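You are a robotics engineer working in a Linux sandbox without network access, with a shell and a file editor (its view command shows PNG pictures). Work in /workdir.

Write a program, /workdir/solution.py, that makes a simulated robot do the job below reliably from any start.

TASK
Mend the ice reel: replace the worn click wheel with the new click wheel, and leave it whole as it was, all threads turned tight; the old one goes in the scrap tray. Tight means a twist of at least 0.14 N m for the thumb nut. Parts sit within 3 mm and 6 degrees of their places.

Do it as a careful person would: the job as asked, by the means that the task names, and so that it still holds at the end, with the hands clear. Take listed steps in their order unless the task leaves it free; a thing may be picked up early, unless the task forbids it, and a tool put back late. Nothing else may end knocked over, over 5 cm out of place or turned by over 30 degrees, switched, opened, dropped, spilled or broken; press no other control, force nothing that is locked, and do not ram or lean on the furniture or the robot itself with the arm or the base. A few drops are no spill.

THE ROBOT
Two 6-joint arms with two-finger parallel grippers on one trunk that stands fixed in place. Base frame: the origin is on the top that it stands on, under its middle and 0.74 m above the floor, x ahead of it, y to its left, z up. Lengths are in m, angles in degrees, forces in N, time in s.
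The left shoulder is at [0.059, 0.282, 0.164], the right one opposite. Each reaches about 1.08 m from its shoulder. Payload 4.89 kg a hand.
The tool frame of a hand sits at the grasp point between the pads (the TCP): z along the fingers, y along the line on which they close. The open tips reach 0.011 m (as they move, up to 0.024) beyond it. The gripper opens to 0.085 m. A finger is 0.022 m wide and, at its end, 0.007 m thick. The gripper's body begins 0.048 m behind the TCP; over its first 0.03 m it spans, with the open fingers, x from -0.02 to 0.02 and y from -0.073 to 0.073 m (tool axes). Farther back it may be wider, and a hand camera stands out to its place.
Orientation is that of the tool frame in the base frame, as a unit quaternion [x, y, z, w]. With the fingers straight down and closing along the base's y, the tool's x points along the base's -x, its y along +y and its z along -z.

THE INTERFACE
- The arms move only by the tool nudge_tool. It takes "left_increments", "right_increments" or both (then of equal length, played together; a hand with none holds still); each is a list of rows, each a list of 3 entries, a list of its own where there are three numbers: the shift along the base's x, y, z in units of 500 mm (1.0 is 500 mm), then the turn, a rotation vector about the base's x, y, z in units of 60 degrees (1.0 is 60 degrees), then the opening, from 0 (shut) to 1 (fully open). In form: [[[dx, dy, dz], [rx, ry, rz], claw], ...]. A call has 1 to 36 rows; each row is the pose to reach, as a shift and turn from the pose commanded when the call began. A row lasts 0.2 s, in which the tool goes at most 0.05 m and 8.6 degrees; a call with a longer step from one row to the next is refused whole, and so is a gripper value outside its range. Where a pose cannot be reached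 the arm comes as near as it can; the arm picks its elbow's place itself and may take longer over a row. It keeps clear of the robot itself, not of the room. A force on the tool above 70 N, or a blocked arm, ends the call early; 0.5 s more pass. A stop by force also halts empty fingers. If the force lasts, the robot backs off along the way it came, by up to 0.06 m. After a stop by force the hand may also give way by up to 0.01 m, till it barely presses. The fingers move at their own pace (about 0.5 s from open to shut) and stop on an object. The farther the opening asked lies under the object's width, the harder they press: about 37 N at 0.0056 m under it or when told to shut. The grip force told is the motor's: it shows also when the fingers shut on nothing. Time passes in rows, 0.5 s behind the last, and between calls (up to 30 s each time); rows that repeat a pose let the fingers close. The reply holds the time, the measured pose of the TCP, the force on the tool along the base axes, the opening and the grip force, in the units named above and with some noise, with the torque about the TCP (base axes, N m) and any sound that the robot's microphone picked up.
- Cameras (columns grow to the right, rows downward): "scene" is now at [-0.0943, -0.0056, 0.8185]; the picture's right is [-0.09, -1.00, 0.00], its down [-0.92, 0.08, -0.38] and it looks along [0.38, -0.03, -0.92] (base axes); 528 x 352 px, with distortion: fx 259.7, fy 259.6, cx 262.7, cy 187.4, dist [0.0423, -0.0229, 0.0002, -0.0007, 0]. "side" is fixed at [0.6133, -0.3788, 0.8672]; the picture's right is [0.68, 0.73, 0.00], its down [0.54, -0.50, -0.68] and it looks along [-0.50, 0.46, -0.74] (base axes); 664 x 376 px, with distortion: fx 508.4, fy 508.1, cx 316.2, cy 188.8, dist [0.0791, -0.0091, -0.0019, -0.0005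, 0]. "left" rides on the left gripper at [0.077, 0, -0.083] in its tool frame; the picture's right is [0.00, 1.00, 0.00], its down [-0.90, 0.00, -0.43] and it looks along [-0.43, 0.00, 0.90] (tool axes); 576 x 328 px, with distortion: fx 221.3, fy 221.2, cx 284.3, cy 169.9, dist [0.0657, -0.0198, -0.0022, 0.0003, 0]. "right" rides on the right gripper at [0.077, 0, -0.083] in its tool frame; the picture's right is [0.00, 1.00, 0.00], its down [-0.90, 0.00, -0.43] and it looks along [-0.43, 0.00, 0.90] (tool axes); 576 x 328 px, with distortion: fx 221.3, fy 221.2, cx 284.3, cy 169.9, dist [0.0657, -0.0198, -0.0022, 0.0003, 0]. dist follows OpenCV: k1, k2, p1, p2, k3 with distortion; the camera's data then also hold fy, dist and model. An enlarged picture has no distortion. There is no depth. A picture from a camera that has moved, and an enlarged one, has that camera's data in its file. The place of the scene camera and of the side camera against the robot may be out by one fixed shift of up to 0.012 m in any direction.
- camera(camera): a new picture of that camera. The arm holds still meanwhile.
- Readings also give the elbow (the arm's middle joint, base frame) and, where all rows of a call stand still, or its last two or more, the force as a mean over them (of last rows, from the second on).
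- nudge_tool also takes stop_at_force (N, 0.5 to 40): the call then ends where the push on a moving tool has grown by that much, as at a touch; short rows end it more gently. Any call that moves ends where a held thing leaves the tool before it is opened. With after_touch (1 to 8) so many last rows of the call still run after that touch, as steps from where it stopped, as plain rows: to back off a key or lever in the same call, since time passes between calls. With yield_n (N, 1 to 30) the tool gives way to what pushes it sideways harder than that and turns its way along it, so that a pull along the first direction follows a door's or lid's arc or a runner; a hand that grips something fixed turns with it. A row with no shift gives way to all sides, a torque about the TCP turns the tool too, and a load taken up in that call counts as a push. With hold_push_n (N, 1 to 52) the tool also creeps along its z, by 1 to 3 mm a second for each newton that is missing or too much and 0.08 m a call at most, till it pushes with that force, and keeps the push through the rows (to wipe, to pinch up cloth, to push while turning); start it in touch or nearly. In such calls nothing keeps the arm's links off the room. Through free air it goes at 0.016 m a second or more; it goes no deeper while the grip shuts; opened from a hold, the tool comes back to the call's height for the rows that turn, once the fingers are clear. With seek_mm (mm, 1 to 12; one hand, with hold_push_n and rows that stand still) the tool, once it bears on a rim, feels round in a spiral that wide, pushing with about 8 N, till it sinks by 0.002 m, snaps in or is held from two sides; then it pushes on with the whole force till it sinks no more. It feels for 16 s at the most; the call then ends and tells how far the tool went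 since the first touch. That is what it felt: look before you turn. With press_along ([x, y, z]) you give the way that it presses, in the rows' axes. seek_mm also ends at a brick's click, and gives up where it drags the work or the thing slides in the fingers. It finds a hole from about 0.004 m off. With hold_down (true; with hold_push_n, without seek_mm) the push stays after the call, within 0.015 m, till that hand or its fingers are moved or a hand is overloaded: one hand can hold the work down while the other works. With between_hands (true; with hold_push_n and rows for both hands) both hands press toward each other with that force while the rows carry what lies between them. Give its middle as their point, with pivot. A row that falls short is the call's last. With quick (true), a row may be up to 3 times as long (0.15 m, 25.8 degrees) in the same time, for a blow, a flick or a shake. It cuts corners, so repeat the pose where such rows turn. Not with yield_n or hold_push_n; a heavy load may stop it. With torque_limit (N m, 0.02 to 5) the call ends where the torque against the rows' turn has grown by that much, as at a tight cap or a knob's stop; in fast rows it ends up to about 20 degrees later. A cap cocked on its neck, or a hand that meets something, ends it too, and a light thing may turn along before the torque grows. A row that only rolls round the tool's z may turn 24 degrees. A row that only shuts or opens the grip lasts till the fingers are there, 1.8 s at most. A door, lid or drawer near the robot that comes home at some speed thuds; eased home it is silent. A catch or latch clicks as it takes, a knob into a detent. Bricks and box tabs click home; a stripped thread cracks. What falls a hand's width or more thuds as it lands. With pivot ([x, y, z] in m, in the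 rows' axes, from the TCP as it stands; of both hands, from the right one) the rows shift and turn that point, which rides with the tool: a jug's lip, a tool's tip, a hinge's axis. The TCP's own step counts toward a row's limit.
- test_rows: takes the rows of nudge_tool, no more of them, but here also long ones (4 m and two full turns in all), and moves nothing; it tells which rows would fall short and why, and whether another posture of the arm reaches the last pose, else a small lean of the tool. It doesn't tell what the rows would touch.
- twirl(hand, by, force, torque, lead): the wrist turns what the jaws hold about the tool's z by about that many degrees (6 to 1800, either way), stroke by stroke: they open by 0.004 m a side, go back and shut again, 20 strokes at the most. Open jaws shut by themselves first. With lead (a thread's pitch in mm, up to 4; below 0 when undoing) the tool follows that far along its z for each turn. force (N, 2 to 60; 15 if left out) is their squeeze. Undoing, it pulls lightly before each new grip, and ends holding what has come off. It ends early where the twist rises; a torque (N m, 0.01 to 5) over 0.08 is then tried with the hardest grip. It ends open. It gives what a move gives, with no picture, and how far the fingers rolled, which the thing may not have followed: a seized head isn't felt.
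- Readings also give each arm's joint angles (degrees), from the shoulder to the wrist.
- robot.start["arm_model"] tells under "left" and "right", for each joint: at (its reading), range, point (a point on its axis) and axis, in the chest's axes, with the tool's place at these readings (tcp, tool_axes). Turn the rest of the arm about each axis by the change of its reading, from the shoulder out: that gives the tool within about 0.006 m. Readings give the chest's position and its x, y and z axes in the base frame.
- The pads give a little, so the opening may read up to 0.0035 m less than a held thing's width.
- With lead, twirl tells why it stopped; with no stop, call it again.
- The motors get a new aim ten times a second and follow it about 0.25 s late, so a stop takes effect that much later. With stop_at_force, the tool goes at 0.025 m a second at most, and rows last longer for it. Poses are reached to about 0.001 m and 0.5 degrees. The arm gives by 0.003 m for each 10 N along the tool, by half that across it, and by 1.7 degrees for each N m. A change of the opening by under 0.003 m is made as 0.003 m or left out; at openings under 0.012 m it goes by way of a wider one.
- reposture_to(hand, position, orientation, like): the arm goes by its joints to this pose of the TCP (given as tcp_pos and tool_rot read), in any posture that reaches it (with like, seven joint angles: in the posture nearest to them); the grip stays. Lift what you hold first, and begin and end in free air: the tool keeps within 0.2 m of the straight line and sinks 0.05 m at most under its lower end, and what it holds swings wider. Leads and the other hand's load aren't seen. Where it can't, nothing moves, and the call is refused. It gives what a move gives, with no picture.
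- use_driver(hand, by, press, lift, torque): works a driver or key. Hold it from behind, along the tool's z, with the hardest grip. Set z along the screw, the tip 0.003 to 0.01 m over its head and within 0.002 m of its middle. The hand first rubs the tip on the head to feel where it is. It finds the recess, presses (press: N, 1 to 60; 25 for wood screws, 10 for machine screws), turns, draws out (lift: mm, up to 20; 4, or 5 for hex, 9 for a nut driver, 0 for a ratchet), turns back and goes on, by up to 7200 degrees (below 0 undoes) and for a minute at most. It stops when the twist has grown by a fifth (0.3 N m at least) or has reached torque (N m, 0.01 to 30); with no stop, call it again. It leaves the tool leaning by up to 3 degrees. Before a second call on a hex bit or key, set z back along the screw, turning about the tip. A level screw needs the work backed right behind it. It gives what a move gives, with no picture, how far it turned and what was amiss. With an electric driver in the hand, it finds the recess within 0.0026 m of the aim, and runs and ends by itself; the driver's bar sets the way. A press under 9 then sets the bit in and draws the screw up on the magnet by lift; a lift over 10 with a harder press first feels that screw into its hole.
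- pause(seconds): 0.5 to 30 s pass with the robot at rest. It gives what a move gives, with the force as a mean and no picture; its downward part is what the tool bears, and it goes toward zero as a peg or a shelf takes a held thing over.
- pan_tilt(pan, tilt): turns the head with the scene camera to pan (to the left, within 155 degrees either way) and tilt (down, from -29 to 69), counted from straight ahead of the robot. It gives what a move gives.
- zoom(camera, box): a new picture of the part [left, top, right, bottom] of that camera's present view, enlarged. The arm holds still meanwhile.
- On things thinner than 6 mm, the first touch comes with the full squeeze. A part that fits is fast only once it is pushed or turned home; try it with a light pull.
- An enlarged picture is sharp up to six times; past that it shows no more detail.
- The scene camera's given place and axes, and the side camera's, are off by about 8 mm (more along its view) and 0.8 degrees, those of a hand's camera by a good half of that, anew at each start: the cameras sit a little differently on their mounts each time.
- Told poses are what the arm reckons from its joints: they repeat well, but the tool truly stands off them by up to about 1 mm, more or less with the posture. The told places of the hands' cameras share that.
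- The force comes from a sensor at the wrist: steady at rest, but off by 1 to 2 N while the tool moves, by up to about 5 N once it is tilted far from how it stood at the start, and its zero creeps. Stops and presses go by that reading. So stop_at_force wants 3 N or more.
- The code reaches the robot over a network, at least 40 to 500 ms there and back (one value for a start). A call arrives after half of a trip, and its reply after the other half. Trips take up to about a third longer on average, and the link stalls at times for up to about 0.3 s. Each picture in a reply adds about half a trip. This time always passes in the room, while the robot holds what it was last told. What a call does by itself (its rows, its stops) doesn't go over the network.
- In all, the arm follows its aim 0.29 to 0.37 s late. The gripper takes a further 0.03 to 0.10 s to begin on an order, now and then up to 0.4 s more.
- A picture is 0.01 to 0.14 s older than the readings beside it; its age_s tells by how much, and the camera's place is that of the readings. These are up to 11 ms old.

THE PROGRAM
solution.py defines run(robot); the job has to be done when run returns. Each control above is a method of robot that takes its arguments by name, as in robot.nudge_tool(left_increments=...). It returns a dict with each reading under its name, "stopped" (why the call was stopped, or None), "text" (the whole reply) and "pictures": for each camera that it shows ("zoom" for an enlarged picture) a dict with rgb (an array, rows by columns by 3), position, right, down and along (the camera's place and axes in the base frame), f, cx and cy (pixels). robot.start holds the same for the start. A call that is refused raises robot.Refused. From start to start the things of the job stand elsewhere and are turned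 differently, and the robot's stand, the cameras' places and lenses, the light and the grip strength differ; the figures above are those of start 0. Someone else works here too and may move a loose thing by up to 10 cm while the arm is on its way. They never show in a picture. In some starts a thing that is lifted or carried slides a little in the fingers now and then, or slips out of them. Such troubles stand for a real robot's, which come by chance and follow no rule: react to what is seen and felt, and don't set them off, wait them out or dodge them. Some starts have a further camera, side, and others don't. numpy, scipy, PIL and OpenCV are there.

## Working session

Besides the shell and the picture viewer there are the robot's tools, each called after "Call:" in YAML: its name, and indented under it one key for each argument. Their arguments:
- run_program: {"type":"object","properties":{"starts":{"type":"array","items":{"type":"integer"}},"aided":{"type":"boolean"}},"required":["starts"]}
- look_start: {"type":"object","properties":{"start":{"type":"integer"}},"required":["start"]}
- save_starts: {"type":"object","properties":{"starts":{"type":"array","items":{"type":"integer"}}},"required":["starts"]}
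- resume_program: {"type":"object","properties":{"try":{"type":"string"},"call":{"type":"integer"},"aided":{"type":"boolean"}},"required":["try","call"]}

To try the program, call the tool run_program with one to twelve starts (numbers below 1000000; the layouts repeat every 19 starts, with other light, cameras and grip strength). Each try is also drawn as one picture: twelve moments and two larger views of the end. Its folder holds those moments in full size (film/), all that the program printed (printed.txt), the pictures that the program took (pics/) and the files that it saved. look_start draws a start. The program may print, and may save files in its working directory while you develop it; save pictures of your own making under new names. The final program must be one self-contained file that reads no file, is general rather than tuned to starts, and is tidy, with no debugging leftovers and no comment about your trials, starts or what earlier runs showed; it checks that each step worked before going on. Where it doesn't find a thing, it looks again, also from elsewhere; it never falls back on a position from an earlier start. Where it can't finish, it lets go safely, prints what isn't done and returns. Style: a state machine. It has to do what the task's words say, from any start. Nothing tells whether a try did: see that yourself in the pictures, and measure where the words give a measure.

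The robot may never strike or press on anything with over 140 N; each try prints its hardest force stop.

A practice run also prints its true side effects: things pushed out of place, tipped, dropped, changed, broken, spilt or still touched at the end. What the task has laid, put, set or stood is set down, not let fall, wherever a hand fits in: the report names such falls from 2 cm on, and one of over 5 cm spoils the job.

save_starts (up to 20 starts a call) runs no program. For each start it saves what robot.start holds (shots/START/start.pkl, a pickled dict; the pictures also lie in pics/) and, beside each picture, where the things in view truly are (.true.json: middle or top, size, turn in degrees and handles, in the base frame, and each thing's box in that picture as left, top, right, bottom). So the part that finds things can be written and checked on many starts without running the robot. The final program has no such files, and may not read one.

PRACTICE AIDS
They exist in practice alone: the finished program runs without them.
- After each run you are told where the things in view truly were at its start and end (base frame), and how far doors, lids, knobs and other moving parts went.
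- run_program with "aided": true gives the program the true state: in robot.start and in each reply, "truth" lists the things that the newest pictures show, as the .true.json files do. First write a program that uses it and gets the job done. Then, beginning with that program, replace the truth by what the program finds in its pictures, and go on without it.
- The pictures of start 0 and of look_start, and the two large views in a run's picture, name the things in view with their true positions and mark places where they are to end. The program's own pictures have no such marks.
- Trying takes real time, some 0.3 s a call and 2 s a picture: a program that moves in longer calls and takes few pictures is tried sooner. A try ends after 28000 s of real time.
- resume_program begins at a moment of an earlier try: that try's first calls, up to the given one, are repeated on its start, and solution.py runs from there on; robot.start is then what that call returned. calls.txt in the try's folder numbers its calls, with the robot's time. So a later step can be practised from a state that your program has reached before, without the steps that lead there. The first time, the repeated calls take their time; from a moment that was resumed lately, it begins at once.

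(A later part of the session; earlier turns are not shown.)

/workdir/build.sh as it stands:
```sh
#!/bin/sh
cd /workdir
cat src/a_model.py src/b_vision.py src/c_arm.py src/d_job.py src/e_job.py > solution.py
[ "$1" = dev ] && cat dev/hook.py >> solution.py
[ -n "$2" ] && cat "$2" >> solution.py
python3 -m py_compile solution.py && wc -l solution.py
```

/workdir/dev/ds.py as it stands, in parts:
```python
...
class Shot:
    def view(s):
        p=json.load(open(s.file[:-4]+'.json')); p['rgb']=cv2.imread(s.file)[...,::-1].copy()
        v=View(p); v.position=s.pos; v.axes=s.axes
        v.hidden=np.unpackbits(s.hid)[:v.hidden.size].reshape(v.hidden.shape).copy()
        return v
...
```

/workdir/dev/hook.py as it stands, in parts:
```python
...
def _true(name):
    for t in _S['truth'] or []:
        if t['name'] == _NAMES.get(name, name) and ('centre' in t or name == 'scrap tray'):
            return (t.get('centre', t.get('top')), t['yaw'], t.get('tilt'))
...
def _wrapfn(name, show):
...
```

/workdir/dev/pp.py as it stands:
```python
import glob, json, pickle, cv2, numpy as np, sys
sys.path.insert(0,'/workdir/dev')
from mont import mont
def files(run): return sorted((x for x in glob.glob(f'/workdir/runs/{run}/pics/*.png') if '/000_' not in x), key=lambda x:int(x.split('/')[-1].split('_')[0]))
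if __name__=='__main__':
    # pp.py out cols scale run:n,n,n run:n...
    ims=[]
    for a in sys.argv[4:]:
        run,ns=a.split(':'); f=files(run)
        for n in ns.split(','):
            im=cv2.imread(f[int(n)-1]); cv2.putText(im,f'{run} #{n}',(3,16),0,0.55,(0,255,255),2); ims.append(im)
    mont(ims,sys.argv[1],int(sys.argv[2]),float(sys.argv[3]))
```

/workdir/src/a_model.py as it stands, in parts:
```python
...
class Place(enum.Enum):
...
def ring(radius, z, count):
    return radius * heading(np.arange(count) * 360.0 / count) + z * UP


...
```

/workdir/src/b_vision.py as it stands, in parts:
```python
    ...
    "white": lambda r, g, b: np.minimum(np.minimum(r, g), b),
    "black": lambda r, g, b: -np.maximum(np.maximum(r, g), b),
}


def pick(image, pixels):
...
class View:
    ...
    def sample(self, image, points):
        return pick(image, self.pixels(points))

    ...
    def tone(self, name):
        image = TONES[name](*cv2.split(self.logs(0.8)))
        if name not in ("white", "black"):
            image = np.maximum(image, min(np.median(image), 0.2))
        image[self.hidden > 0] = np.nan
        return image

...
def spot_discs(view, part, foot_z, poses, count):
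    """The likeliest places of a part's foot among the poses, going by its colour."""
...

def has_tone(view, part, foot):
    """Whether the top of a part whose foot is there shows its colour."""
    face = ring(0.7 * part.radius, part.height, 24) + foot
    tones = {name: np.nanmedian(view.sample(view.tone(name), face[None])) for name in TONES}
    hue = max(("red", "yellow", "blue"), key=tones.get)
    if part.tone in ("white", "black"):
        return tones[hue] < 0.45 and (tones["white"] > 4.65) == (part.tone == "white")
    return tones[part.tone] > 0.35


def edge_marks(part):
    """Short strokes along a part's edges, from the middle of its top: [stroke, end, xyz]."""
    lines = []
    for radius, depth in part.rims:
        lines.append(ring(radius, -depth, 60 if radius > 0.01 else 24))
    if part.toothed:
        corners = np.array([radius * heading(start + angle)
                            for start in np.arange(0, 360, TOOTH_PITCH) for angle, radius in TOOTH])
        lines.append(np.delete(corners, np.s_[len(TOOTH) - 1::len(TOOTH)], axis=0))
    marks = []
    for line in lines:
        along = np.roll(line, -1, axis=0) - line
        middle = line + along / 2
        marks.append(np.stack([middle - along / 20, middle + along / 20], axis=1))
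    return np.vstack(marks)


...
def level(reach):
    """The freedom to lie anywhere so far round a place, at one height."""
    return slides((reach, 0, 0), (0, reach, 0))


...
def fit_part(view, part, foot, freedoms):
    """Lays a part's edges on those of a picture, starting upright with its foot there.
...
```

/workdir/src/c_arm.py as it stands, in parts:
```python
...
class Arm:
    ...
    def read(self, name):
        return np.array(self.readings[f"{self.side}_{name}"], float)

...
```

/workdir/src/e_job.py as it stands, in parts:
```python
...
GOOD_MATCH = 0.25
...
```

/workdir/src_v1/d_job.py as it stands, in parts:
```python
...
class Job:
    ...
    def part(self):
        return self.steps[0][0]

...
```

```bash
cd /workdir && cat src/e_job.py; cat dev/hook.py
```

```text
# ------------------------------------------------------------------------------------------------
# The job
# ------------------------------------------------------------------------------------------------

LOOKOUTS = ((0.30, -0.12, 0), (0.28, -0.12, 180), (0.34, -0.33, 0), (0.28, 0.14, 180),
            (0.30, 0.14, 0), (0.33, -0.33, 180), (0.24, -0.15, 90), (0.26, 0.05, -90))
LEANS = (0, 10, -10, 18, -18, 26, -26)
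GOOD_MATCH = 0.25
MOST_TILT = 3.0             # of a part that goes on the spindle
SEAT_SLACK = 0.002
AIM_TWIST = 0.21            # N m
TWIST_DOUBT = 0.03          # N m
TRIES = 20                  # for each step


class State(enum.Enum):
    NEXT_STEP = enum.auto()
    SURVEY = enum.auto()
    CALIBRATE = enum.auto()
    LOCATE = enum.auto()
    UNSCREW = enum.auto()
    GRASP = enum.auto()
    LIFT = enum.auto()
    SET_ASIDE = enum.auto()
    SCRAP = enum.auto()
    FIT = enum.auto()
    START_THREAD = enum.auto()
    TIGHTEN = enum.auto()
    INSPECT = enum.auto()
    RECOVER = enum.auto()
    GIVE_UP = enum.auto()
    DONE = enum.auto()


class Job:
    """The state machine. Each state is the method of its name, which gives the next state."""

    def __init__(self, robot):
        self.robot = robot
        readings = dict(robot.start)
        self.arms = [Arm(robot, readings, side) for side in ("right", "left")]
        self.arm = None                     # the one at work
        self.parts = self.nut, self.collar, self.spool, self.worn, self.new = make_parts()
        self.room = Room(self.parts)
        self.planner = Planner(self.arms, self.room)
        self.steps = [(self.nut, Place.TABLE), (self.collar, Place.TABLE),
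                      (self.spool, Place.TABLE), (self.worn, Place.TRAY),
                      (self.new, Place.SPINDLE), (self.spool, Place.SPINDLE),
                      (self.collar, Place.SPINDLE), (self.nut, Place.SPINDLE)]
        self.part, self.goal = self.steps[0]
        self.held = None                    # the held part's foot, in the tool frame
        self.knob_home = None               # heading of the crank knob as it was found
        self.twist = 0.0                    # what the nut was last tightened with
        self.tries = 0

    def run(self):
        state = State.NEXT_STEP
        while state is not State.DONE:
            try:
                state = getattr(self, state.name.lower())()
            except (Trouble, self.robot.Refused) as trouble:
                print(f"{state.name.lower()}: {trouble}")
                self.tries += 1
                if state is State.GIVE_UP:
                    return
                state = State.RECOVER if self.tries < TRIES + 4 else State.GIVE_UP

    # Getting about

    def travel(self, pose):
        waypoints = self.planner.route(self.arm, pose)
        if waypoints is None:
            raise Trouble("there is no clear way")
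        self.arm.move(*waypoints)

    def approach(self, ranking, above):
        """Goes so far above the best ranked pose that the arm really reaches, and gives it."""
        for _, pose in ranking[:30]:
            waypoints = self.planner.route(self.arm, at_height(pose, pose[2] + above), [pose])
            if waypoints is not None:
                self.arm.move(*waypoints)
                return pose
        raise Trouble("the place is out of reach")

    def employ(self, arm):
        """Makes this the arm at work, and swings the other one out of the way."""
        if arm is not self.arm:
            self.arm = None
            for other in self.arms:
                if other is not arm:
                    other.swing(-PARKED_AZIMUTH, PARKED_REACH, HIGH)
            arm.swing(30.0, PARKED_REACH, HIGH)
            self.arm = arm

    def on_axis(self, z):
        return np.array([*self.arm.axis[:2], z])

    def grips(self, arm):
        """The ranking of grips on the part at hand, where it is now."""
        part = self.part
        if part.place is Place.SPINDLE:
            return self.planner.grips(arm, part, np.array([*arm.axis[:2], part.foot[2]]))
        return self.planner.grips(arm, part, part.foot, LEANS)

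    def seat_yaws(self):
        """The yaws at which the hand has room with the part at hand on its seat."""
        ranking = self.planner.grips(self.arm, self.part, self.on_axis(self.part.seat))
        return np.array([pose[3] for _, pose in ranking])

    def best_arm(self):
        """The arm best placed for this step. The one at work is favoured until it keeps failing."""
        def merit(arm):
            rankings = [self.grips(arm)]
            if self.goal is Place.TRAY:
                rankings.append(self.planner.tray_poses(arm, self.part, usual_hold(self.part)))
            favour = (arm is self.arm) * (0.012 if self.tries < 8 else -0.03)
            return favour + min(r[0][0] if r else -0.1 for r in rankings) if rankings[0] else -1.0
        return max(self.arms, key=merit)

    # Finding

    def look_round(self):
        """The whole view, without the held part and the pictures on the leaflet."""
        view = self.arm.look()
        if self.room.leaflet is not None:
            view.hide(placed(leaflet_face([-1.03, 1.03], [-0.02, 1.02]), self.room.leaflet)[0])
        if self.held is not None:
            load = drum(self.held, self.part.radius + 0.002, -self.part.height)
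            view.hide(self.arm.from_tool(load))
        return view

    def lookouts(self, near=None):
        """Goes to one high place after the other, beginning over the place given."""
        places = [(x, y, z, yaw) for z in (HIGH, 0.24) for x, y, yaw in LOOKOUTS]
        if near is not None:
            places[:0] = [(*near[:2], 0.26, self.arm.azimuth(near) + turn) for turn in (0, 120, -120)]
        for *point, yaw in places:
            waypoints = self.planner.route(self.arm, self.arm.posed(np.array(point), yaw))
            if waypoints is not None:
                self.arm.move(*waypoints)
                yield

    def close_up(self, part, foot, within):
        return self.arm.look(foot + part.height * UP, part.radius + within + 0.006)

    def sight(self, part, near, within):
        """Looks closely for a loose part so far round a place, and notes where it lies."""
        near = at_height(near, TRAY_FLOOR if self.room.in_tray(near) else 0.0)
        view = self.close_up(part, near, within)
        poses = area(near[0] + spread(within, 2), near[1] + spread(within, 2), 0.0015)
        fit = max((fit_part(view, part, foot, level(0.006))
                   for foot in [near, *spot_discs(view, part, near[2], poses, 2)]),
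                  key=lambda fit: fit.match)
        if fit.match < GOOD_MATCH or any(
                other is not part and other.place in (Place.TABLE, Place.TRAY)
                and np.linalg.norm(other.foot - fit.foot) < other.radius for other in self.parts):
            return False
        part.foot, part.place = fit.foot, Place.TRAY if self.room.in_tray(fit.foot) else Place.TABLE
        if part is self.spool:
            self.note_knob(fit)
        return True

    def note_knob(self, fit):
        knob = knob_heading(fit.view, fit.foot)
        if knob is not None:
            self.room.knob = knob

    def scan(self, part, view):
        """Looks for a loose part in a whole view."""
        feet = spot_discs(view, part, 0.0, area(TABLE_X, TABLE_Y, 0.003), 5)
        return any(self.sight(part, foot, 0.006) for foot in feet)

    def on_spindle(self, part):
        """Looks, from straight above, whether a part is on the spindle, and notes how high."""
        low, high = part.seat - 0.002, SPINDLE_TOP + 0.002
        middle = self.on_axis((low + high) / 2)
        view = self.close_up(part, middle, (high - low) / 3 + 0.004)
        fit = fit_part(view, part, middle, slides((high - low) / 2 * UP) + level(0.0004))
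        if fit.match < 0.8 * GOOD_MATCH or not has_tone(view, part, fit.foot):
            return False
        seated = abs(fit.foot[2] - part.seat) < SEAT_SLACK
        part.foot, part.place = self.on_axis(part.seat if seated else fit.foot[2]), Place.SPINDLE
        if part is self.spool:
            self.note_knob(fit)
        return True

    def holding(self):
        return self.held is not None and self.arm.width > 2 * self.part.radius - 0.006

    def check_hold(self):
        """Measures how the part sits in the fingers, which is as it was unless it shows otherwise."""
        arm, part = self.arm, self.part
        if not self.holding():
            raise Trouble(f"the {part.name} is not in the fingers")
        foot = arm.from_tool(self.held)
        view = self.close_up(part, foot, 0.008)
        x, y, z = arm.rotation.as_matrix().T
        same = fit_part(view, part, foot, slides(0.001 * x, 0.0005 * y))
        slid = fit_part(view, part, foot, slides(0.009 * x, 0.0005 * y, 0.009 * z) + turns(18 * y))
        fit = slid if slid.match > same.match + 0.06 or slid.tilt > MOST_TILT + 1 else same
        if fit.match < 0.8 * GOOD_MATCH:
            raise Trouble(f"the {part.name} sits askew in the fingers")
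        self.held = arm.to_tool(fit.foot)
        return fit

    # Handling

    def let_go(self):
        """Opens the fingers round the held part, and rises to where it can be seen."""
        arm, part = self.arm, self.part
        part.foot, part.place, self.held = arm.from_tool(self.held), Place.UNKNOWN, None
        arm.set_opening(2 * part.radius + 0.01)
        arm.rise(arm.pose[2] + HOVER)

    def put_down(self, pose):
        """Lowers the held part until it stands, lets go, and looks whether it lies there."""
        arm, part = self.arm, self.part
        touched = arm.feel(pose[2] + 0.004, 0.025) or arm.feel(pose[2] - 0.01, 0.005)
        if not touched or not self.holding():
            raise Trouble(f"the {part.name} was not felt to stand")
        if arm.tcp[2] > pose[2] + 0.009:
            self.room.bumps.append(arm.tcp)
            raise Trouble(f"something is in the way of the {part.name}")
        self.let_go()
        if not self.sight(part, part.foot, 0.02):
            raise Trouble(f"the {part.name} is not where it was put")
        self.room.bumps.clear()

    def over_spindle(self, yaw):
        """Brings the held part just over the spindle, and measures how it is held."""
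        self.travel(holding_at(self.arm, self.held, self.on_axis(SPINDLE_TOP + 0.018), yaw))
        return self.check_hold()

    def enter(self, yaw):
        """Sets the held part's bore on the end of the spindle; tells whether that worked.

        A part that misses stands on the end. Its height is known then, and a look shows the miss.
        """
        arm, part = self.arm, self.part
        for _ in range(3):
            pose = holding_at(arm, self.held, self.on_axis(SPINDLE_TOP), yaw)
            arm.move(at_height(pose, pose[2] + 0.005), speed=0.05)
            arm.settle()
            arm.feel(pose[2] - 0.008, 0.005, force=6.0)
            if arm.tcp[2] < pose[2] - 0.005 and part is not self.nut:
                return True
            view = self.close_up(part, self.on_axis(SPINDLE_TOP), 0.008)
            if part is self.nut:
                start = self.on_axis(THREAD_START)
                fit = fit_part(view, part, start, level(0.005))
                if np.linalg.norm(fit.foot - start) < 0.001:
                    self.held = arm.to_tool(fit.foot)
                    return True
            fit = fit_part(view, part, self.on_axis(SPINDLE_TOP), level(0.005))
            if fit.match < 0.8 * GOOD_MATCH or not self.holding():
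                raise Trouble(f"the {part.name} does not show over the spindle")
            self.held = arm.to_tool(fit.foot)
        return False

    def round_nut(self, turn=0.0):
        """The pose in which the fingers stand round the nut on the spindle."""
        foot = self.on_axis(self.nut.foot[2])
        return holding_at(self.arm, usual_hold(self.nut), foot, self.arm.azimuth(foot) + turn)

    def reach_for_nut(self):
        """Looks how high the nut is on the spindle, and lowers the open fingers round it."""
        arm, nut = self.arm, self.nut
        arm.set_opening(opening_for(nut))
        self.travel(at_height(self.round_nut(), TRAVEL + 0.01))
        if not self.on_spindle(nut):
            nut.place = Place.UNKNOWN
            raise Trouble("the thumb nut does not show on the spindle")
        if arm.feel(self.round_nut()[2], 0.025):
            raise Trouble("the fingers met something on their way to the thumb nut")

    def twirl_nut(self, by, **limits):
        """Turns the nut by strokes, and keeps track of its height."""
        nut, way = self.nut, np.sign(by)
        self.arm.move(self.round_nut())
        reply = self.arm.twirl(by=by, lead=float(way * THREAD_PITCH_MM), force=25, **limits)
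        descent = way * abs(reply["fingers rolled"]) / 360 * THREAD_PITCH_MM / 1000
        nut.foot[2] = np.clip(nut.foot[2] - descent, nut.seat, THREAD_START)
        return reply["stopped"]

    def is_done(self, part, goal):
        if part.place is not goal:
            return False
        if goal is Place.SPINDLE and part is self.nut:
            return self.twist >= TIGHT + TWIST_DOUBT
        return goal is not Place.SPINDLE or part.foot[2] == part.seat

    # States

    def next_step(self):
        """Ticks off what is done, and chooses how to go on."""
        while self.steps and self.is_done(*self.steps[0]):
            self.steps.pop(0)
            self.tries = 0
        self.tries += 1
        if self.tries > TRIES:
            return State.GIVE_UP
        if self.arm is None:
            self.employ(self.arms[0])
        if self.room.rod is not None and any(arm.axis is None for arm in self.arms):
            return State.CALIBRATE
        if self.room.rod is None or self.room.tray is None or self.new.foot is None:
            return State.SURVEY
        if not self.steps:
            return State.INSPECT
        self.part, self.goal = self.steps[0]
        if self.part.place is Place.UNKNOWN:
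            return State.LOCATE
        if self.part is self.nut and self.part.place is Place.SPINDLE:
            return State.TIGHTEN if self.goal is Place.SPINDLE else State.UNSCREW
        return State.GRASP

    def survey(self):
        """Finds the leaflet and the rod; with a calibrated camera, the tray and new wheel too."""
        room, calibrated = self.room, self.arm.axis is not None
        leaflet = rod = None
        for _ in self.lookouts():
            if leaflet is None:
                leaflet = find_leaflet(self.arm.look())
                room.leaflet = room.leaflet if leaflet is None else leaflet
            view = self.look_round()
            rod = find_rod(view) if rod is None else rod
            if calibrated and room.tray is None:
                room.tray = find_tray(view)
            if calibrated and self.new.foot is None:
                self.scan(self.new, view)
            if rod is None or room.leaflet is None:
                continue
< truncated lines 335-375 >
...       return State.NEXT_STEP

    def locate(self):
        """Looks for a part whose place is not known: on the spindle, then all over the table."""
        arm, part = self.arm, self.part
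        arm.set_opening(FULL_OPENING)
        self.travel(arm.posed(self.on_axis(TRAVEL + 0.01), arm.azimuth(arm.axis) + 40 * self.tries))
        if self.on_spindle(part):
            return State.NEXT_STEP
        for _ in self.lookouts(part.foot):
            if self.scan(part, self.look_round()):
                return State.NEXT_STEP
        self.tries += TRIES // 3
        raise Trouble(f"the {part.name} was not found")

    def unscrew(self):
        """Twirls the thumb nut off its thread."""
        self.reach_for_nut()
        for _ in range(8):
            self.twirl_nut(-600)
            if self.arm.opening == 0:
                self.held, self.nut.place, self.twist = usual_hold(self.nut), Place.HAND, 0.0
                return State.LIFT
        raise Trouble("the thumb nut does not come off")

    def grasp(self):
        """Sights the part from just above, and takes it by its rim."""
        self.employ(self.best_arm())
        arm, part = self.arm, self.part
        ranking = self.grips(arm)
        if part is self.spool and self.goal is Place.SPINDLE:
            yaws = self.seat_yaws() - (self.knob_home - self.room.knob)
            ranking.sort(key=lambda entry: not any(abs(wrap(yaws - entry[1][3])) < 8))
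        arm.set_opening(opening_for(part))
        pose = self.approach(ranking, HOVER)

        place = part.place
        before = self.on_axis(part.foot[2]) if place is Place.SPINDLE else part.foot
        if not (self.on_spindle(part) if place is Place.SPINDLE else self.sight(part, before, 0.025)):
            part.place = Place.UNKNOWN
            return State.NEXT_STEP
        if np.linalg.norm(part.foot - before) > 0.006:
            return State.NEXT_STEP
        if part is self.spool and self.knob_home is None:
            self.knob_home = self.room.knob
        pose[:3] += part.foot - before

        arm.move(at_height(pose, pose[2] + part.height + KNOB.height), speed=0.1)
        part.place = Place.UNKNOWN
        if arm.feel(pose[2], 0.02) and arm.tcp[2] > pose[2] + 0.002:
            raise Trouble(f"the fingers met something on their way to the {part.name}")
        held = arm.to_tool(part.foot) * [1, 0, 1]
        if abs(arm.set_opening(0.0) - 2 * part.radius) > 0.004:
            raise Trouble(f"the fingers did not shut on the {part.name}")
        self.held, part.place = held, Place.HAND
        return State.LIFT

    def lift(self):
        """Draws the held part off the spindle or lifts it from the table."""
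        arm, part = self.arm, self.part
        if np.linalg.norm((part.foot - arm.axis)[:2]) < 0.005:
            if arm.feel(SPINDLE_TOP + 0.004 + self.held[2], 0.02, force=30.0):
                raise Trouble(f"the {part.name} does not come off the spindle")
        else:
            arm.rise(arm.pose[2] + 0.03, speed=0.05)
        if not self.holding():
            raise Trouble(f"the {part.name} did not come along")
        if self.goal is Place.TRAY:
            return State.SCRAP
        if self.goal is Place.TABLE or abs(arm.pose[4]) > 5:
            return State.SET_ASIDE
        return State.START_THREAD if part is self.nut else State.FIT

    def set_aside(self):
        """Stands the held part on a free spot of the table."""
        lean = min(LEANS, key=lambda lean: abs(lean - self.arm.pose[4]))
        ranking = self.planner.free_poses(self.arm, self.part, self.held, lean)
        self.put_down(self.approach(ranking, 0.04))
        return State.NEXT_STEP

    def scrap(self):
        """Lays the worn wheel in the tray, after a look at where the tray stands now."""
        room = self.room
        for _ in range(4):
            pose = self.approach(self.planner.tray_poses(self.arm, self.part, self.held), 0.13)
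            tray = find_tray(self.look_round())
            if tray is None:
                room.tray = None
                raise Trouble("the tray is not where it was")
            change, room.tray = tray - room.tray, tray
            if np.linalg.norm(change[:2]) < 0.005 and abs(wrap(change[2], 180)) < 6:
                self.arm.move(at_height(pose, pose[2] + 0.045))
                self.put_down(pose)
                return State.NEXT_STEP
        raise Trouble("the tray was not seen twice in one place")

    def fit(self):
        """Slides the held part down the spindle to its seat, turned as it was."""
        arm, part, room = self.arm, self.part, self.room
        yaws = self.seat_yaws()
        if not len(yaws):
            raise Trouble("the hand has no room at the spindle")
        if part is self.spool:
            misses = wrap(yaws - (arm.pose[3] + self.knob_home - room.knob))
        else:
            misses = wrap(yaws - room.rod[2], 180)
        yaw = yaws[np.argmin(np.abs(misses) + 0.01 * np.arange(len(yaws)))]
        fit = self.over_spindle(yaw)
        if fit.tilt > MOST_TILT:
            return State.SET_ASIDE
        if part is self.spool:
            self.note_knob(fit)
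            yaw += np.clip(wrap(self.knob_home - room.knob), -12, 12)
        elif part.toothed:
            yaw += wrap(room.rod[2] + GAP_AT_PAWL - fit.spin, TOOTH_PITCH)

        if not self.enter(yaw):
            arm.wriggle(8, 4)
        seat = part.seat + self.held[2]
        for _ in range(3):
            if arm.pose[2] > seat + 0.003:
                arm.feel(seat + 0.003, 0.015, force=8.0)
            arm.feel(seat - 0.005, 0.005, force=6.0)
            if arm.tcp[2] < seat + 0.004:
                break
            arm.wriggle(10, 2)
        else:
            raise Trouble(f"the {part.name} sticks on the spindle")
        self.let_go()
        arm.rise(TRAVEL)
        if not self.on_spindle(part):
            raise Trouble(f"the {part.name} does not show on the spindle")
        return State.NEXT_STEP

    def start_thread(self):
        """Sets the nut on the spindle, gives it half a turn, and tries it with a light pull."""
        arm, nut = self.arm, self.nut
        yaw = arm.azimuth(arm.axis) + 90
        if self.over_spindle(yaw).tilt > MOST_TILT:
            return State.SET_ASIDE
        if not self.enter(yaw):
            arm.wriggle(6, 2)
        foot = arm.from_tool(self.held)
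        arm.play([holding_at(arm, self.held, foot, yaw - turn) for turn in np.linspace(7.5, 180, 24)],
                 hold_push_n=5, torque_limit=0.12)
        arm.take_stock()
        if not arm.feel(arm.pose[2] + 0.005, 0.004):
            raise Trouble("the thumb nut has not taken its thread")
        self.let_go()
        nut.foot, nut.place = self.on_axis(THREAD_START), Place.SPINDLE
        return State.TIGHTEN

    def tighten(self):
        """Runs the nut down, then turns it on in small steps while measuring the twist."""
        arm, nut = self.arm, self.nut
        self.reach_for_nut()
        if not any(self.twirl_nut(720, torque=0.18) for _ in range(5)):
            return State.UNSCREW
        arm.move(self.round_nut(40))
        arm.settle()
        arm.play([arm.pose] * 6)
        slack = arm.read("torque")[2]
        arm.set_opening(0.0)
        twist = most = 0.0
        for _ in range(30):
            arm.play([arm.pose - [0, 0, 0, 0.7 if twist > 0.1 else 1.5, 0]] * 5)
            twist = arm.read("torque")[2] - slack
            most = max(most, twist)
            if most >= AIM_TWIST:
                break
        arm.set_opening(opening_for(nut))
        arm.rise(TRAVEL + 0.01)
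        if not self.on_spindle(nut):
            raise Trouble("the thumb nut does not show on the spindle")
        if nut.foot[2] != nut.seat and most >= TIGHT:
            print("The thumb nut binds before its seat, and comes off again.")
            return State.UNSCREW
        self.twist = most
        return State.NEXT_STEP

    def inspect(self):
        """Looks whether the worn wheel still lies in the tray, and takes the hand away."""
        room, worn = self.room, self.worn
        self.arm.set_opening(FULL_OPENING)
        for _ in self.lookouts(room.tray):
            view = self.look_round()
            tray = find_tray(view)
            if tray is not None:
                room.tray = tray
                if self.sight(worn, worn.foot, 0.02) or self.scan(worn, view):
                    break
        else:
            worn.place = Place.UNKNOWN
        if worn.place is not Place.TRAY:
            self.steps.append((worn, Place.TRAY))
            return State.NEXT_STEP
        self.arm.swing(10.0, PARKED_REACH, HIGH)
        print(f"The reel is mended, and its thumb nut is tight with {self.twist:.2f} N m.")
        return State.DONE

    def recover(self):
        """After trouble: gets clear, and sets aside what the hand still holds."""
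        arm = self.arm
        if arm is None:
            return State.NEXT_STEP
        arm.take_stock()
        if self.holding():
            if arm.pose[2] > TRAVEL or not arm.feel(TRAVEL, 0.02, force=25.0):
                return State.SET_ASIDE
        if self.held is not None:
            self.let_go()
        elif arm.opening < opening_for(self.part):
            arm.set_opening(opening_for(self.part))
        arm.rise(TRAVEL, speed=0.05)
        return State.NEXT_STEP

    def give_up(self):
        """Tells what is not done, sets down what the hand holds, and takes the hand away."""
        wording = {Place.TABLE: "taken off the reel", Place.TRAY: "put in the scrap tray",
                   Place.SPINDLE: "fitted to the reel"}
        for part, goal in self.steps:
            print(f"Not done: the {part.name} is not {wording[goal]}.")
        if self.twist < TIGHT + TWIST_DOUBT and self.nut.foot is not None and len(self.steps) < 8:
            print("Not done: the thumb nut is not tight.")
        if self.arm is not None:
            self.arm.take_stock()
            if self.holding():
                self.arm.feel(0.015, 0.025)
                self.let_go()
            self.arm.rise(0.25)
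        return State.DONE


def run(robot):
    Job(robot).run()

# ---- development logging only ----
import pickle as _pk, time as _tm, traceback as _tb
_LOG = []
_S = {'n': 0, 'truth': None, 'clock': 0, 'job': None}
np.set_printoptions(precision=4, suppress=True, linewidth=200)
_NAMES = {'thumb nut':'thumb nut','drag collar':'drag collar','spool':'reel spool','worn click wheel':'worn click wheel','new click wheel':'new click wheel'}
def _true(name):
    for t in _S['truth'] or []:
        if t['name'] == _NAMES.get(name, name) and ('centre' in t or name == 'scrap tray'):
            return (t.get('centre', t.get('top')), t['yaw'], t.get('tilt'))
class _Spy:
    def __init__(s, r): s._r = r; s.start = r.start; s.Refused = r.Refused
    def __getattr__(s, name):
        f = getattr(s._r, name)
        def g(**k):
            r = f(**k)
            if 'truth' in r and r['pictures']: _S['truth'] = r['truth']
            if 'clock' in r: _S['clock'] = r['clock']
            if 'left_tcp_pos' in r:
                _S['prev'] = _S.get('last'); _S['last'] = {k_: v for k_, v in r.items() if k_.startswith(('left_', 'right_'))}
            for p in r['pictures'].values():
                _S['n'] += 1; p['n'] = _S['n']
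                _LOG.append(dict(fn='pic', n=p['n'], side=k.get('camera'), told={a: p[a] for a in ('position', 'right', 'down', 'along')}, last=_S['last'], prev=_S['prev'], truth=_S['truth'], state=_S.get('state')))
            extra = ' | '.join(l for l in r['text'].split('\n') if not l.startswith(('left_','right_','chest','head','clock','left joints','right joints')))
            side = 'left' if 'left_increments' in k or k.get('hand') == 'left' else 'right'
            opts = {a: b for a, b in k.items() if not a.endswith('increments')}
            if name == 'test_rows':
                if 'short' in extra: print('      test_rows', extra[:150])
            elif name not in ('camera', 'zoom', 'pause'):
                if extra or opts or _S.get('verbose'):
                    print(f"      {_S['clock']} {name} {opts} p {r[side+'_tcp_pos']} F {r[side+'_ft_force']} Tz {r[side+'_torque'][2]} w {r[side+'_grip_width']} :", extra.replace('the force on the tool changed by as much as was asked; the commanded pose now lies on the row\'s line, as far along as the tool got', 'touch')[:260])
            return r
        return g
def _wrapfn(name, show):
    f = globals()[name]
    def g(view, *a, **k):
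        r = f(view, *a, **k)
        a2 = [x.name if isinstance(x, Part) else (x if np.size(x) < 20 else None) for x in a]
        part = next((x for x in a if isinstance(x, Part)), None)
        _LOG.append(dict(fn=name, n=view.picture.get('n'), pos=view.position, axes=view.axes, a=a2, k=k, r=r, truth=_S['truth'], state=_S.get('state')))
        if show: print(f"    {name} #{view.picture.get('n')}", show(r, part))
        return r
    globals()[name] = g
_wrapfn('fit_rims', lambda r, p: f"{p.name} mid {r[0]-r[1]*p.height/2} tilt {np.degrees(np.arccos(min(1,r[1][2]))):.1f} m {r[2]:.2f} true {_true(p.name)}")
_wrapfn('spot_discs', None)
_wrapfn('find_tray', lambda r, p: f"{r} true {_true('scrap tray')}")
_wrapfn('find_leaflet', lambda r, p: f"{r} true {_true('reel leaflet')}")
_wrapfn('find_rod', lambda r, p: r)
_wrapfn('knob_heading', lambda r, p: f"{r} true {_true('spool')}")
_wrapfn('gap_heading', lambda r, p: f"{r} true {_true('new click wheel')}")
_sm = solve_mount
def solve_mount(*a):
    r = _sm(*a); print('    mount', r[0], 'axis', r[1], f'misfit {r[2]*1000:.2f}'); return r
def _wrapstate(name):
    f = getattr(Job, name)
    def g(self):
        _S['state'] = name; _S['verbose'] = name == 'tighten'
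        if name != 'next_step': print(f"== {_S['clock']} {name} {self.steps[0][0].name if self.steps else ''} [{self.arm.side if self.arm else ''}] real {_tm.time()-_S['t0']:.0f}")
        return f(self)
    setattr(Job, name, g)
for _s in State:
    if _s is not State.DONE: _wrapstate(_s.name.lower())
_ap = Job.approach
def _approach(self, ranked, above):
    r = _ap(self, ranked, above); print('    approach', self.arm.side, r, 'of', len(ranked), f'merit {ranked[0][0]:.4f}'); return r
Job.approach = _approach
_ch = Job.check_hold
def _check(self, *a, **k):
    before = self.held.copy(); r = _ch(self, *a, **k); print('    hold mm', np.round(before*1000,1), '->', np.round(self.held*1000,1), 'w', self.arm.read('grip_width')); return r
Job.check_hold = _check
_ml = Arm.look
def _look(self, *a, **k):
    v = _ml(self, *a, **k); _LOG.append(dict(fn='view', n=v.picture['n'], pos=v.position, axes=v.axes, mount=self.mount.copy(), hidden=np.packbits(v.hidden))); return v
Arm.look = _look
def run(robot):
    _S['t0'] = _tm.time(); _S['truth'] = robot.start.get('truth')
    try:
        Job(_Spy(robot)).run()
    finally:
        print('end real', round(_tm.time()-_S['t0']), 'pictures', _S['n'])
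        _pk.dump(_LOG, open('log.pkl', 'wb'))
```

```bash
cd /workdir && sed -n 325,385p src/e_job.py; ls runs; ls runs/011_start0; cat dev/ds.py
```

```text
                leaflet = find_leaflet(self.arm.look())
                room.leaflet = room.leaflet if leaflet is None else leaflet
            view = self.look_round()
            rod = find_rod(view) if rod is None else rod
            if calibrated and room.tray is None:
                room.tray = find_tray(view)
            if calibrated and self.new.foot is None:
                self.scan(self.new, view)
            if rod is None or room.leaflet is None:
                continue
            if not calibrated:
                room.rod, room.knob = rod, rod[2]
                for part in (self.nut, self.collar, self.spool, self.worn):
                    part.foot = at_height(rod, part.seat)
                return State.NEXT_STEP
            if room.tray is not None and self.new.foot is not None:
                room.rod[2] = rod[2]
                return State.NEXT_STEP
        self.tries += TRIES // 3
        raise Trouble("not all of the reel, its leaflet, the new wheel and the tray were found")

    def calibrate(self):
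        """Sights the spool from all sides: that gives how a camera sits, and the spindle."""
        self.employ(next(arm for arm in self.arms if arm.axis is None))
        arm, spool = self.arm, self.spool
        sightings = []
        for turn, aside, z in ((-135, 0.06, 0.21), (-135, 0, 0.135), (-45, 0, 0.135), (45, 0, 0.135),
                               (135, 0, 0.135), (135, -0.06, 0.21), (45, 0, 0.25)):
            yaw = arm.azimuth(spool.foot) + turn
            pose = arm.posed(at_height(spool.foot + aside * heading(yaw + 90), z), yaw)
            if self.planner.clearance(arm, pose, FULL_OPENING) <= 0:
                continue
            if sightings:
                arm.move(pose)
            else:
                self.travel(pose)
            view = self.close_up(spool, spool.foot, 0.022)
            right, down, along = view.axes
            fit = fit_part(view, spool, spool.foot, slides(0.024 * right, 0.024 * down, 0.03 * along))
            if fit.match > GOOD_MATCH:
                sightings.append((view.picture, view.axes @ (fit.foot - view.position)))
        if len(sightings) < 5:
            raise Trouble("the spool was not seen from enough sides")
        mount, axis, misfit = solve_mount(sightings, spool.foot)
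        if misfit > 0.0004:
            raise Trouble("the sightings of the spool do not agree")
        arm.mount, arm.axis = mount, axis
        self.room.rod[:2] = axis[:2]
        for part in (self.nut, self.collar, spool, self.worn):
            part.foot[:2] = axis[:2]
        return State.NEXT_STEP

    def locate(self):
        """Looks for a part whose place is not known: on the spindle, then all over the table."""
        arm, part = self.arm, self.part
        arm.set_opening(FULL_OPENING)
        self.travel(arm.posed(self.on_axis(TRAVEL + 0.01), arm.azimuth(arm.axis) + 40 * self.tries))
        if self.on_spindle(part):
            return State.NEXT_STEP
        for _ in self.lookouts(part.foot):
            if self.scan(part, self.look_round()):
002_start0
003_start0
004_start0
005_start0
006_start0
007_start0
008_start0
009_start9
010_start2
011_start0
011_start1
011_start11
011_start5
011_start7
011_start9
calls.txt
film
film.png
log.pkl
pics
printed.txt
solution.py
# dataset of views from logs
import sys, glob, json, pickle, cv2, numpy as np, os
sys.path.insert(0,'/workdir/dev')
from pp import files
from mont import mont
exec(open('/workdir/src/a_model.py').read()); exec(open('/workdir/src/b_vision.py').read())
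np.set_printoptions(precision=4, suppress=True, linewidth=200)
PARTS={p.name:p for p in make_parts()}
TN={'spool':'reel spool'}
class Shot:
    def view(s):
        p=json.load(open(s.file[:-4]+'.json')); p['rgb']=cv2.imread(s.file)[...,::-1].copy()
        v=View(p); v.position=s.pos; v.axes=s.axes
        v.hidden=np.unpackbits(s.hid)[:v.hidden.size].reshape(v.hidden.shape).copy()
        return v
    def true(s,name):
        for t in s.truth or []:
            if t['name']==TN.get(name,name) and ('centre' in t or name=='scrap tray'):
                return np.array(t.get('centre',t.get('top'))),t['yaw'],t.get('tilt')
    @property
    def tcp(s): return np.array(s.last[s.side+'_tcp_pos'])
    @property
    def rot(s): return Rotation.from_quat(s.last[s.side+'_tool_rot'])
    @property
    def width(s): return s.last[s.side+'_grip_width']
def shots(pattern):
    out=[]
    for d in sorted(glob.glob('/workdir/runs/'+pattern)):
        run=d.split('/')[-1]
        if not os.path.exists(d+'/log.pkl'): continue
        L=pickle.load(open(d+'/log.pkl','rb')); f=files(run)
        pics={e['n']:e for e in L if e['fn']=='pic'}
        for e in L:
            if e['fn']!='view': continue
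            s=Shot(); s.run=run; s.n=e['n']; s.file=f[s.n-1]; s.pos=e['pos']; s.axes=e['axes']; s.hid=e['hidden']; s.mount=e['mount']
            q=pics[s.n]; s.truth=q['truth']; s.state=q['state']; s.side=q['side']; s.last=q['last']; s.prev=q['prev']; s.told=q['told']
            s.zoom='zoom' in s.file
            s.calls=[c for c in L if c.get('n')==s.n and c['fn'] not in('pic','view')]
            out.append(s)
    return out
```

```bash
cd /workdir && python3 - <<'EOF'
import re
p='src/b_vision.py'; s=open(p).read()
old=s[s.index('def has_tone'):s.index('def edge_marks')]
new='''def has_tone(view, part, foot):
    """Whether the top of a part whose foot is there shows its hue, or none if it has none."""
    face = ring(0.7 * part.radius, part.height, 24) + foot
    shown = {hue: np.nanmedian(view.sample(view.tone(hue), face[None])) > least
             for hue, least in HUES.items()}
    return shown.get(part.tone, not any(shown.values()))


'''
s=s.replace(old,new)
s=s.replace('''    "black": lambda r, g, b: -np.maximum(np.maximum(r, g), b),
}
''','''    "black": lambda r, g, b: -np.maximum(np.maximum(r, g), b),
}
HUES = {"red": 0.45, "yellow": 0.29, "blue": 0.29}  # the least tone that counts as that hue
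''')
open(p,'w').write(s)

p='src/e_job.py'; s=open(p).read()
old=s[s.index('        fit = max((fit_part(view, part, foot, level(0.006))'):s.index('        part.foot, part.place = fit.foot, Place.TRAY if')]
new='''        fits = [fit_part(view, part, foot, level(0.006))
                for foot in [near, *spot_discs(view, part, near[2], poses, 2)]]
        fits = [fit for fit in fits if fit.match > GOOD_MATCH and has_tone(view, part, fit.foot)]
        if not fits:
            return False
        fit = max(fits, key=lambda fit: fit.match)
'''
s=s.replace(old,new)
open(p,'w').write(s)

p='dev/hook.py'; s=open(p).read()
s=s.replace("""        a2 = [x.name if isinstance(x, Part) else (x if np.size(x) < 20 else None) for x in a]
""","""        a2 = [x.name if isinstance(x, Part) else (x if np.size(x) < 40 else None) for x in a]
        rr = (r.foot, r.axis, r.spin, r.match) if isinstance(r, Fit) else r
""").replace("a=a2, k=k, r=r,","a=a2, k=k, r=rr,")
s=s.replace("""_wrapfn('fit_rims', lambda r, p: f"{p.name} mid {r[0]-r[1]*p.height/2} tilt {np.degrees(np.arccos(min(1,r[1][2]))):.1f} m {r[2]:.2f} true {_true(p.name)}")""",
"""_wrapfn('fit_part', lambda r, p: f"{p.name} mid {r.foot+r.axis*p.height/2} tilt {r.tilt:.1f} spin {r.spin:.1f} m {r.match:.2f} true {_true(p.name)}")
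_wrapfn('has_tone', lambda r, p: f"{p.name} {r}")""")
s=s.replace("""_wrapfn('gap_heading', lambda r, p: f"{r} true {_true('new click wheel')}")\n""","")
open(p,'w').write(s)
EOF
./build.sh dev; grep -n "steps\[0\]" dev/hook.py
```

```text
1639 solution.py
60:        if name != 'next_step': print(f"== {_S['clock']} {name} {self.steps[0][0].name if self.steps else ''} [{self.arm.side if self.arm else ''}] real {_tm.time()-_S['t0']:.0f}")
```

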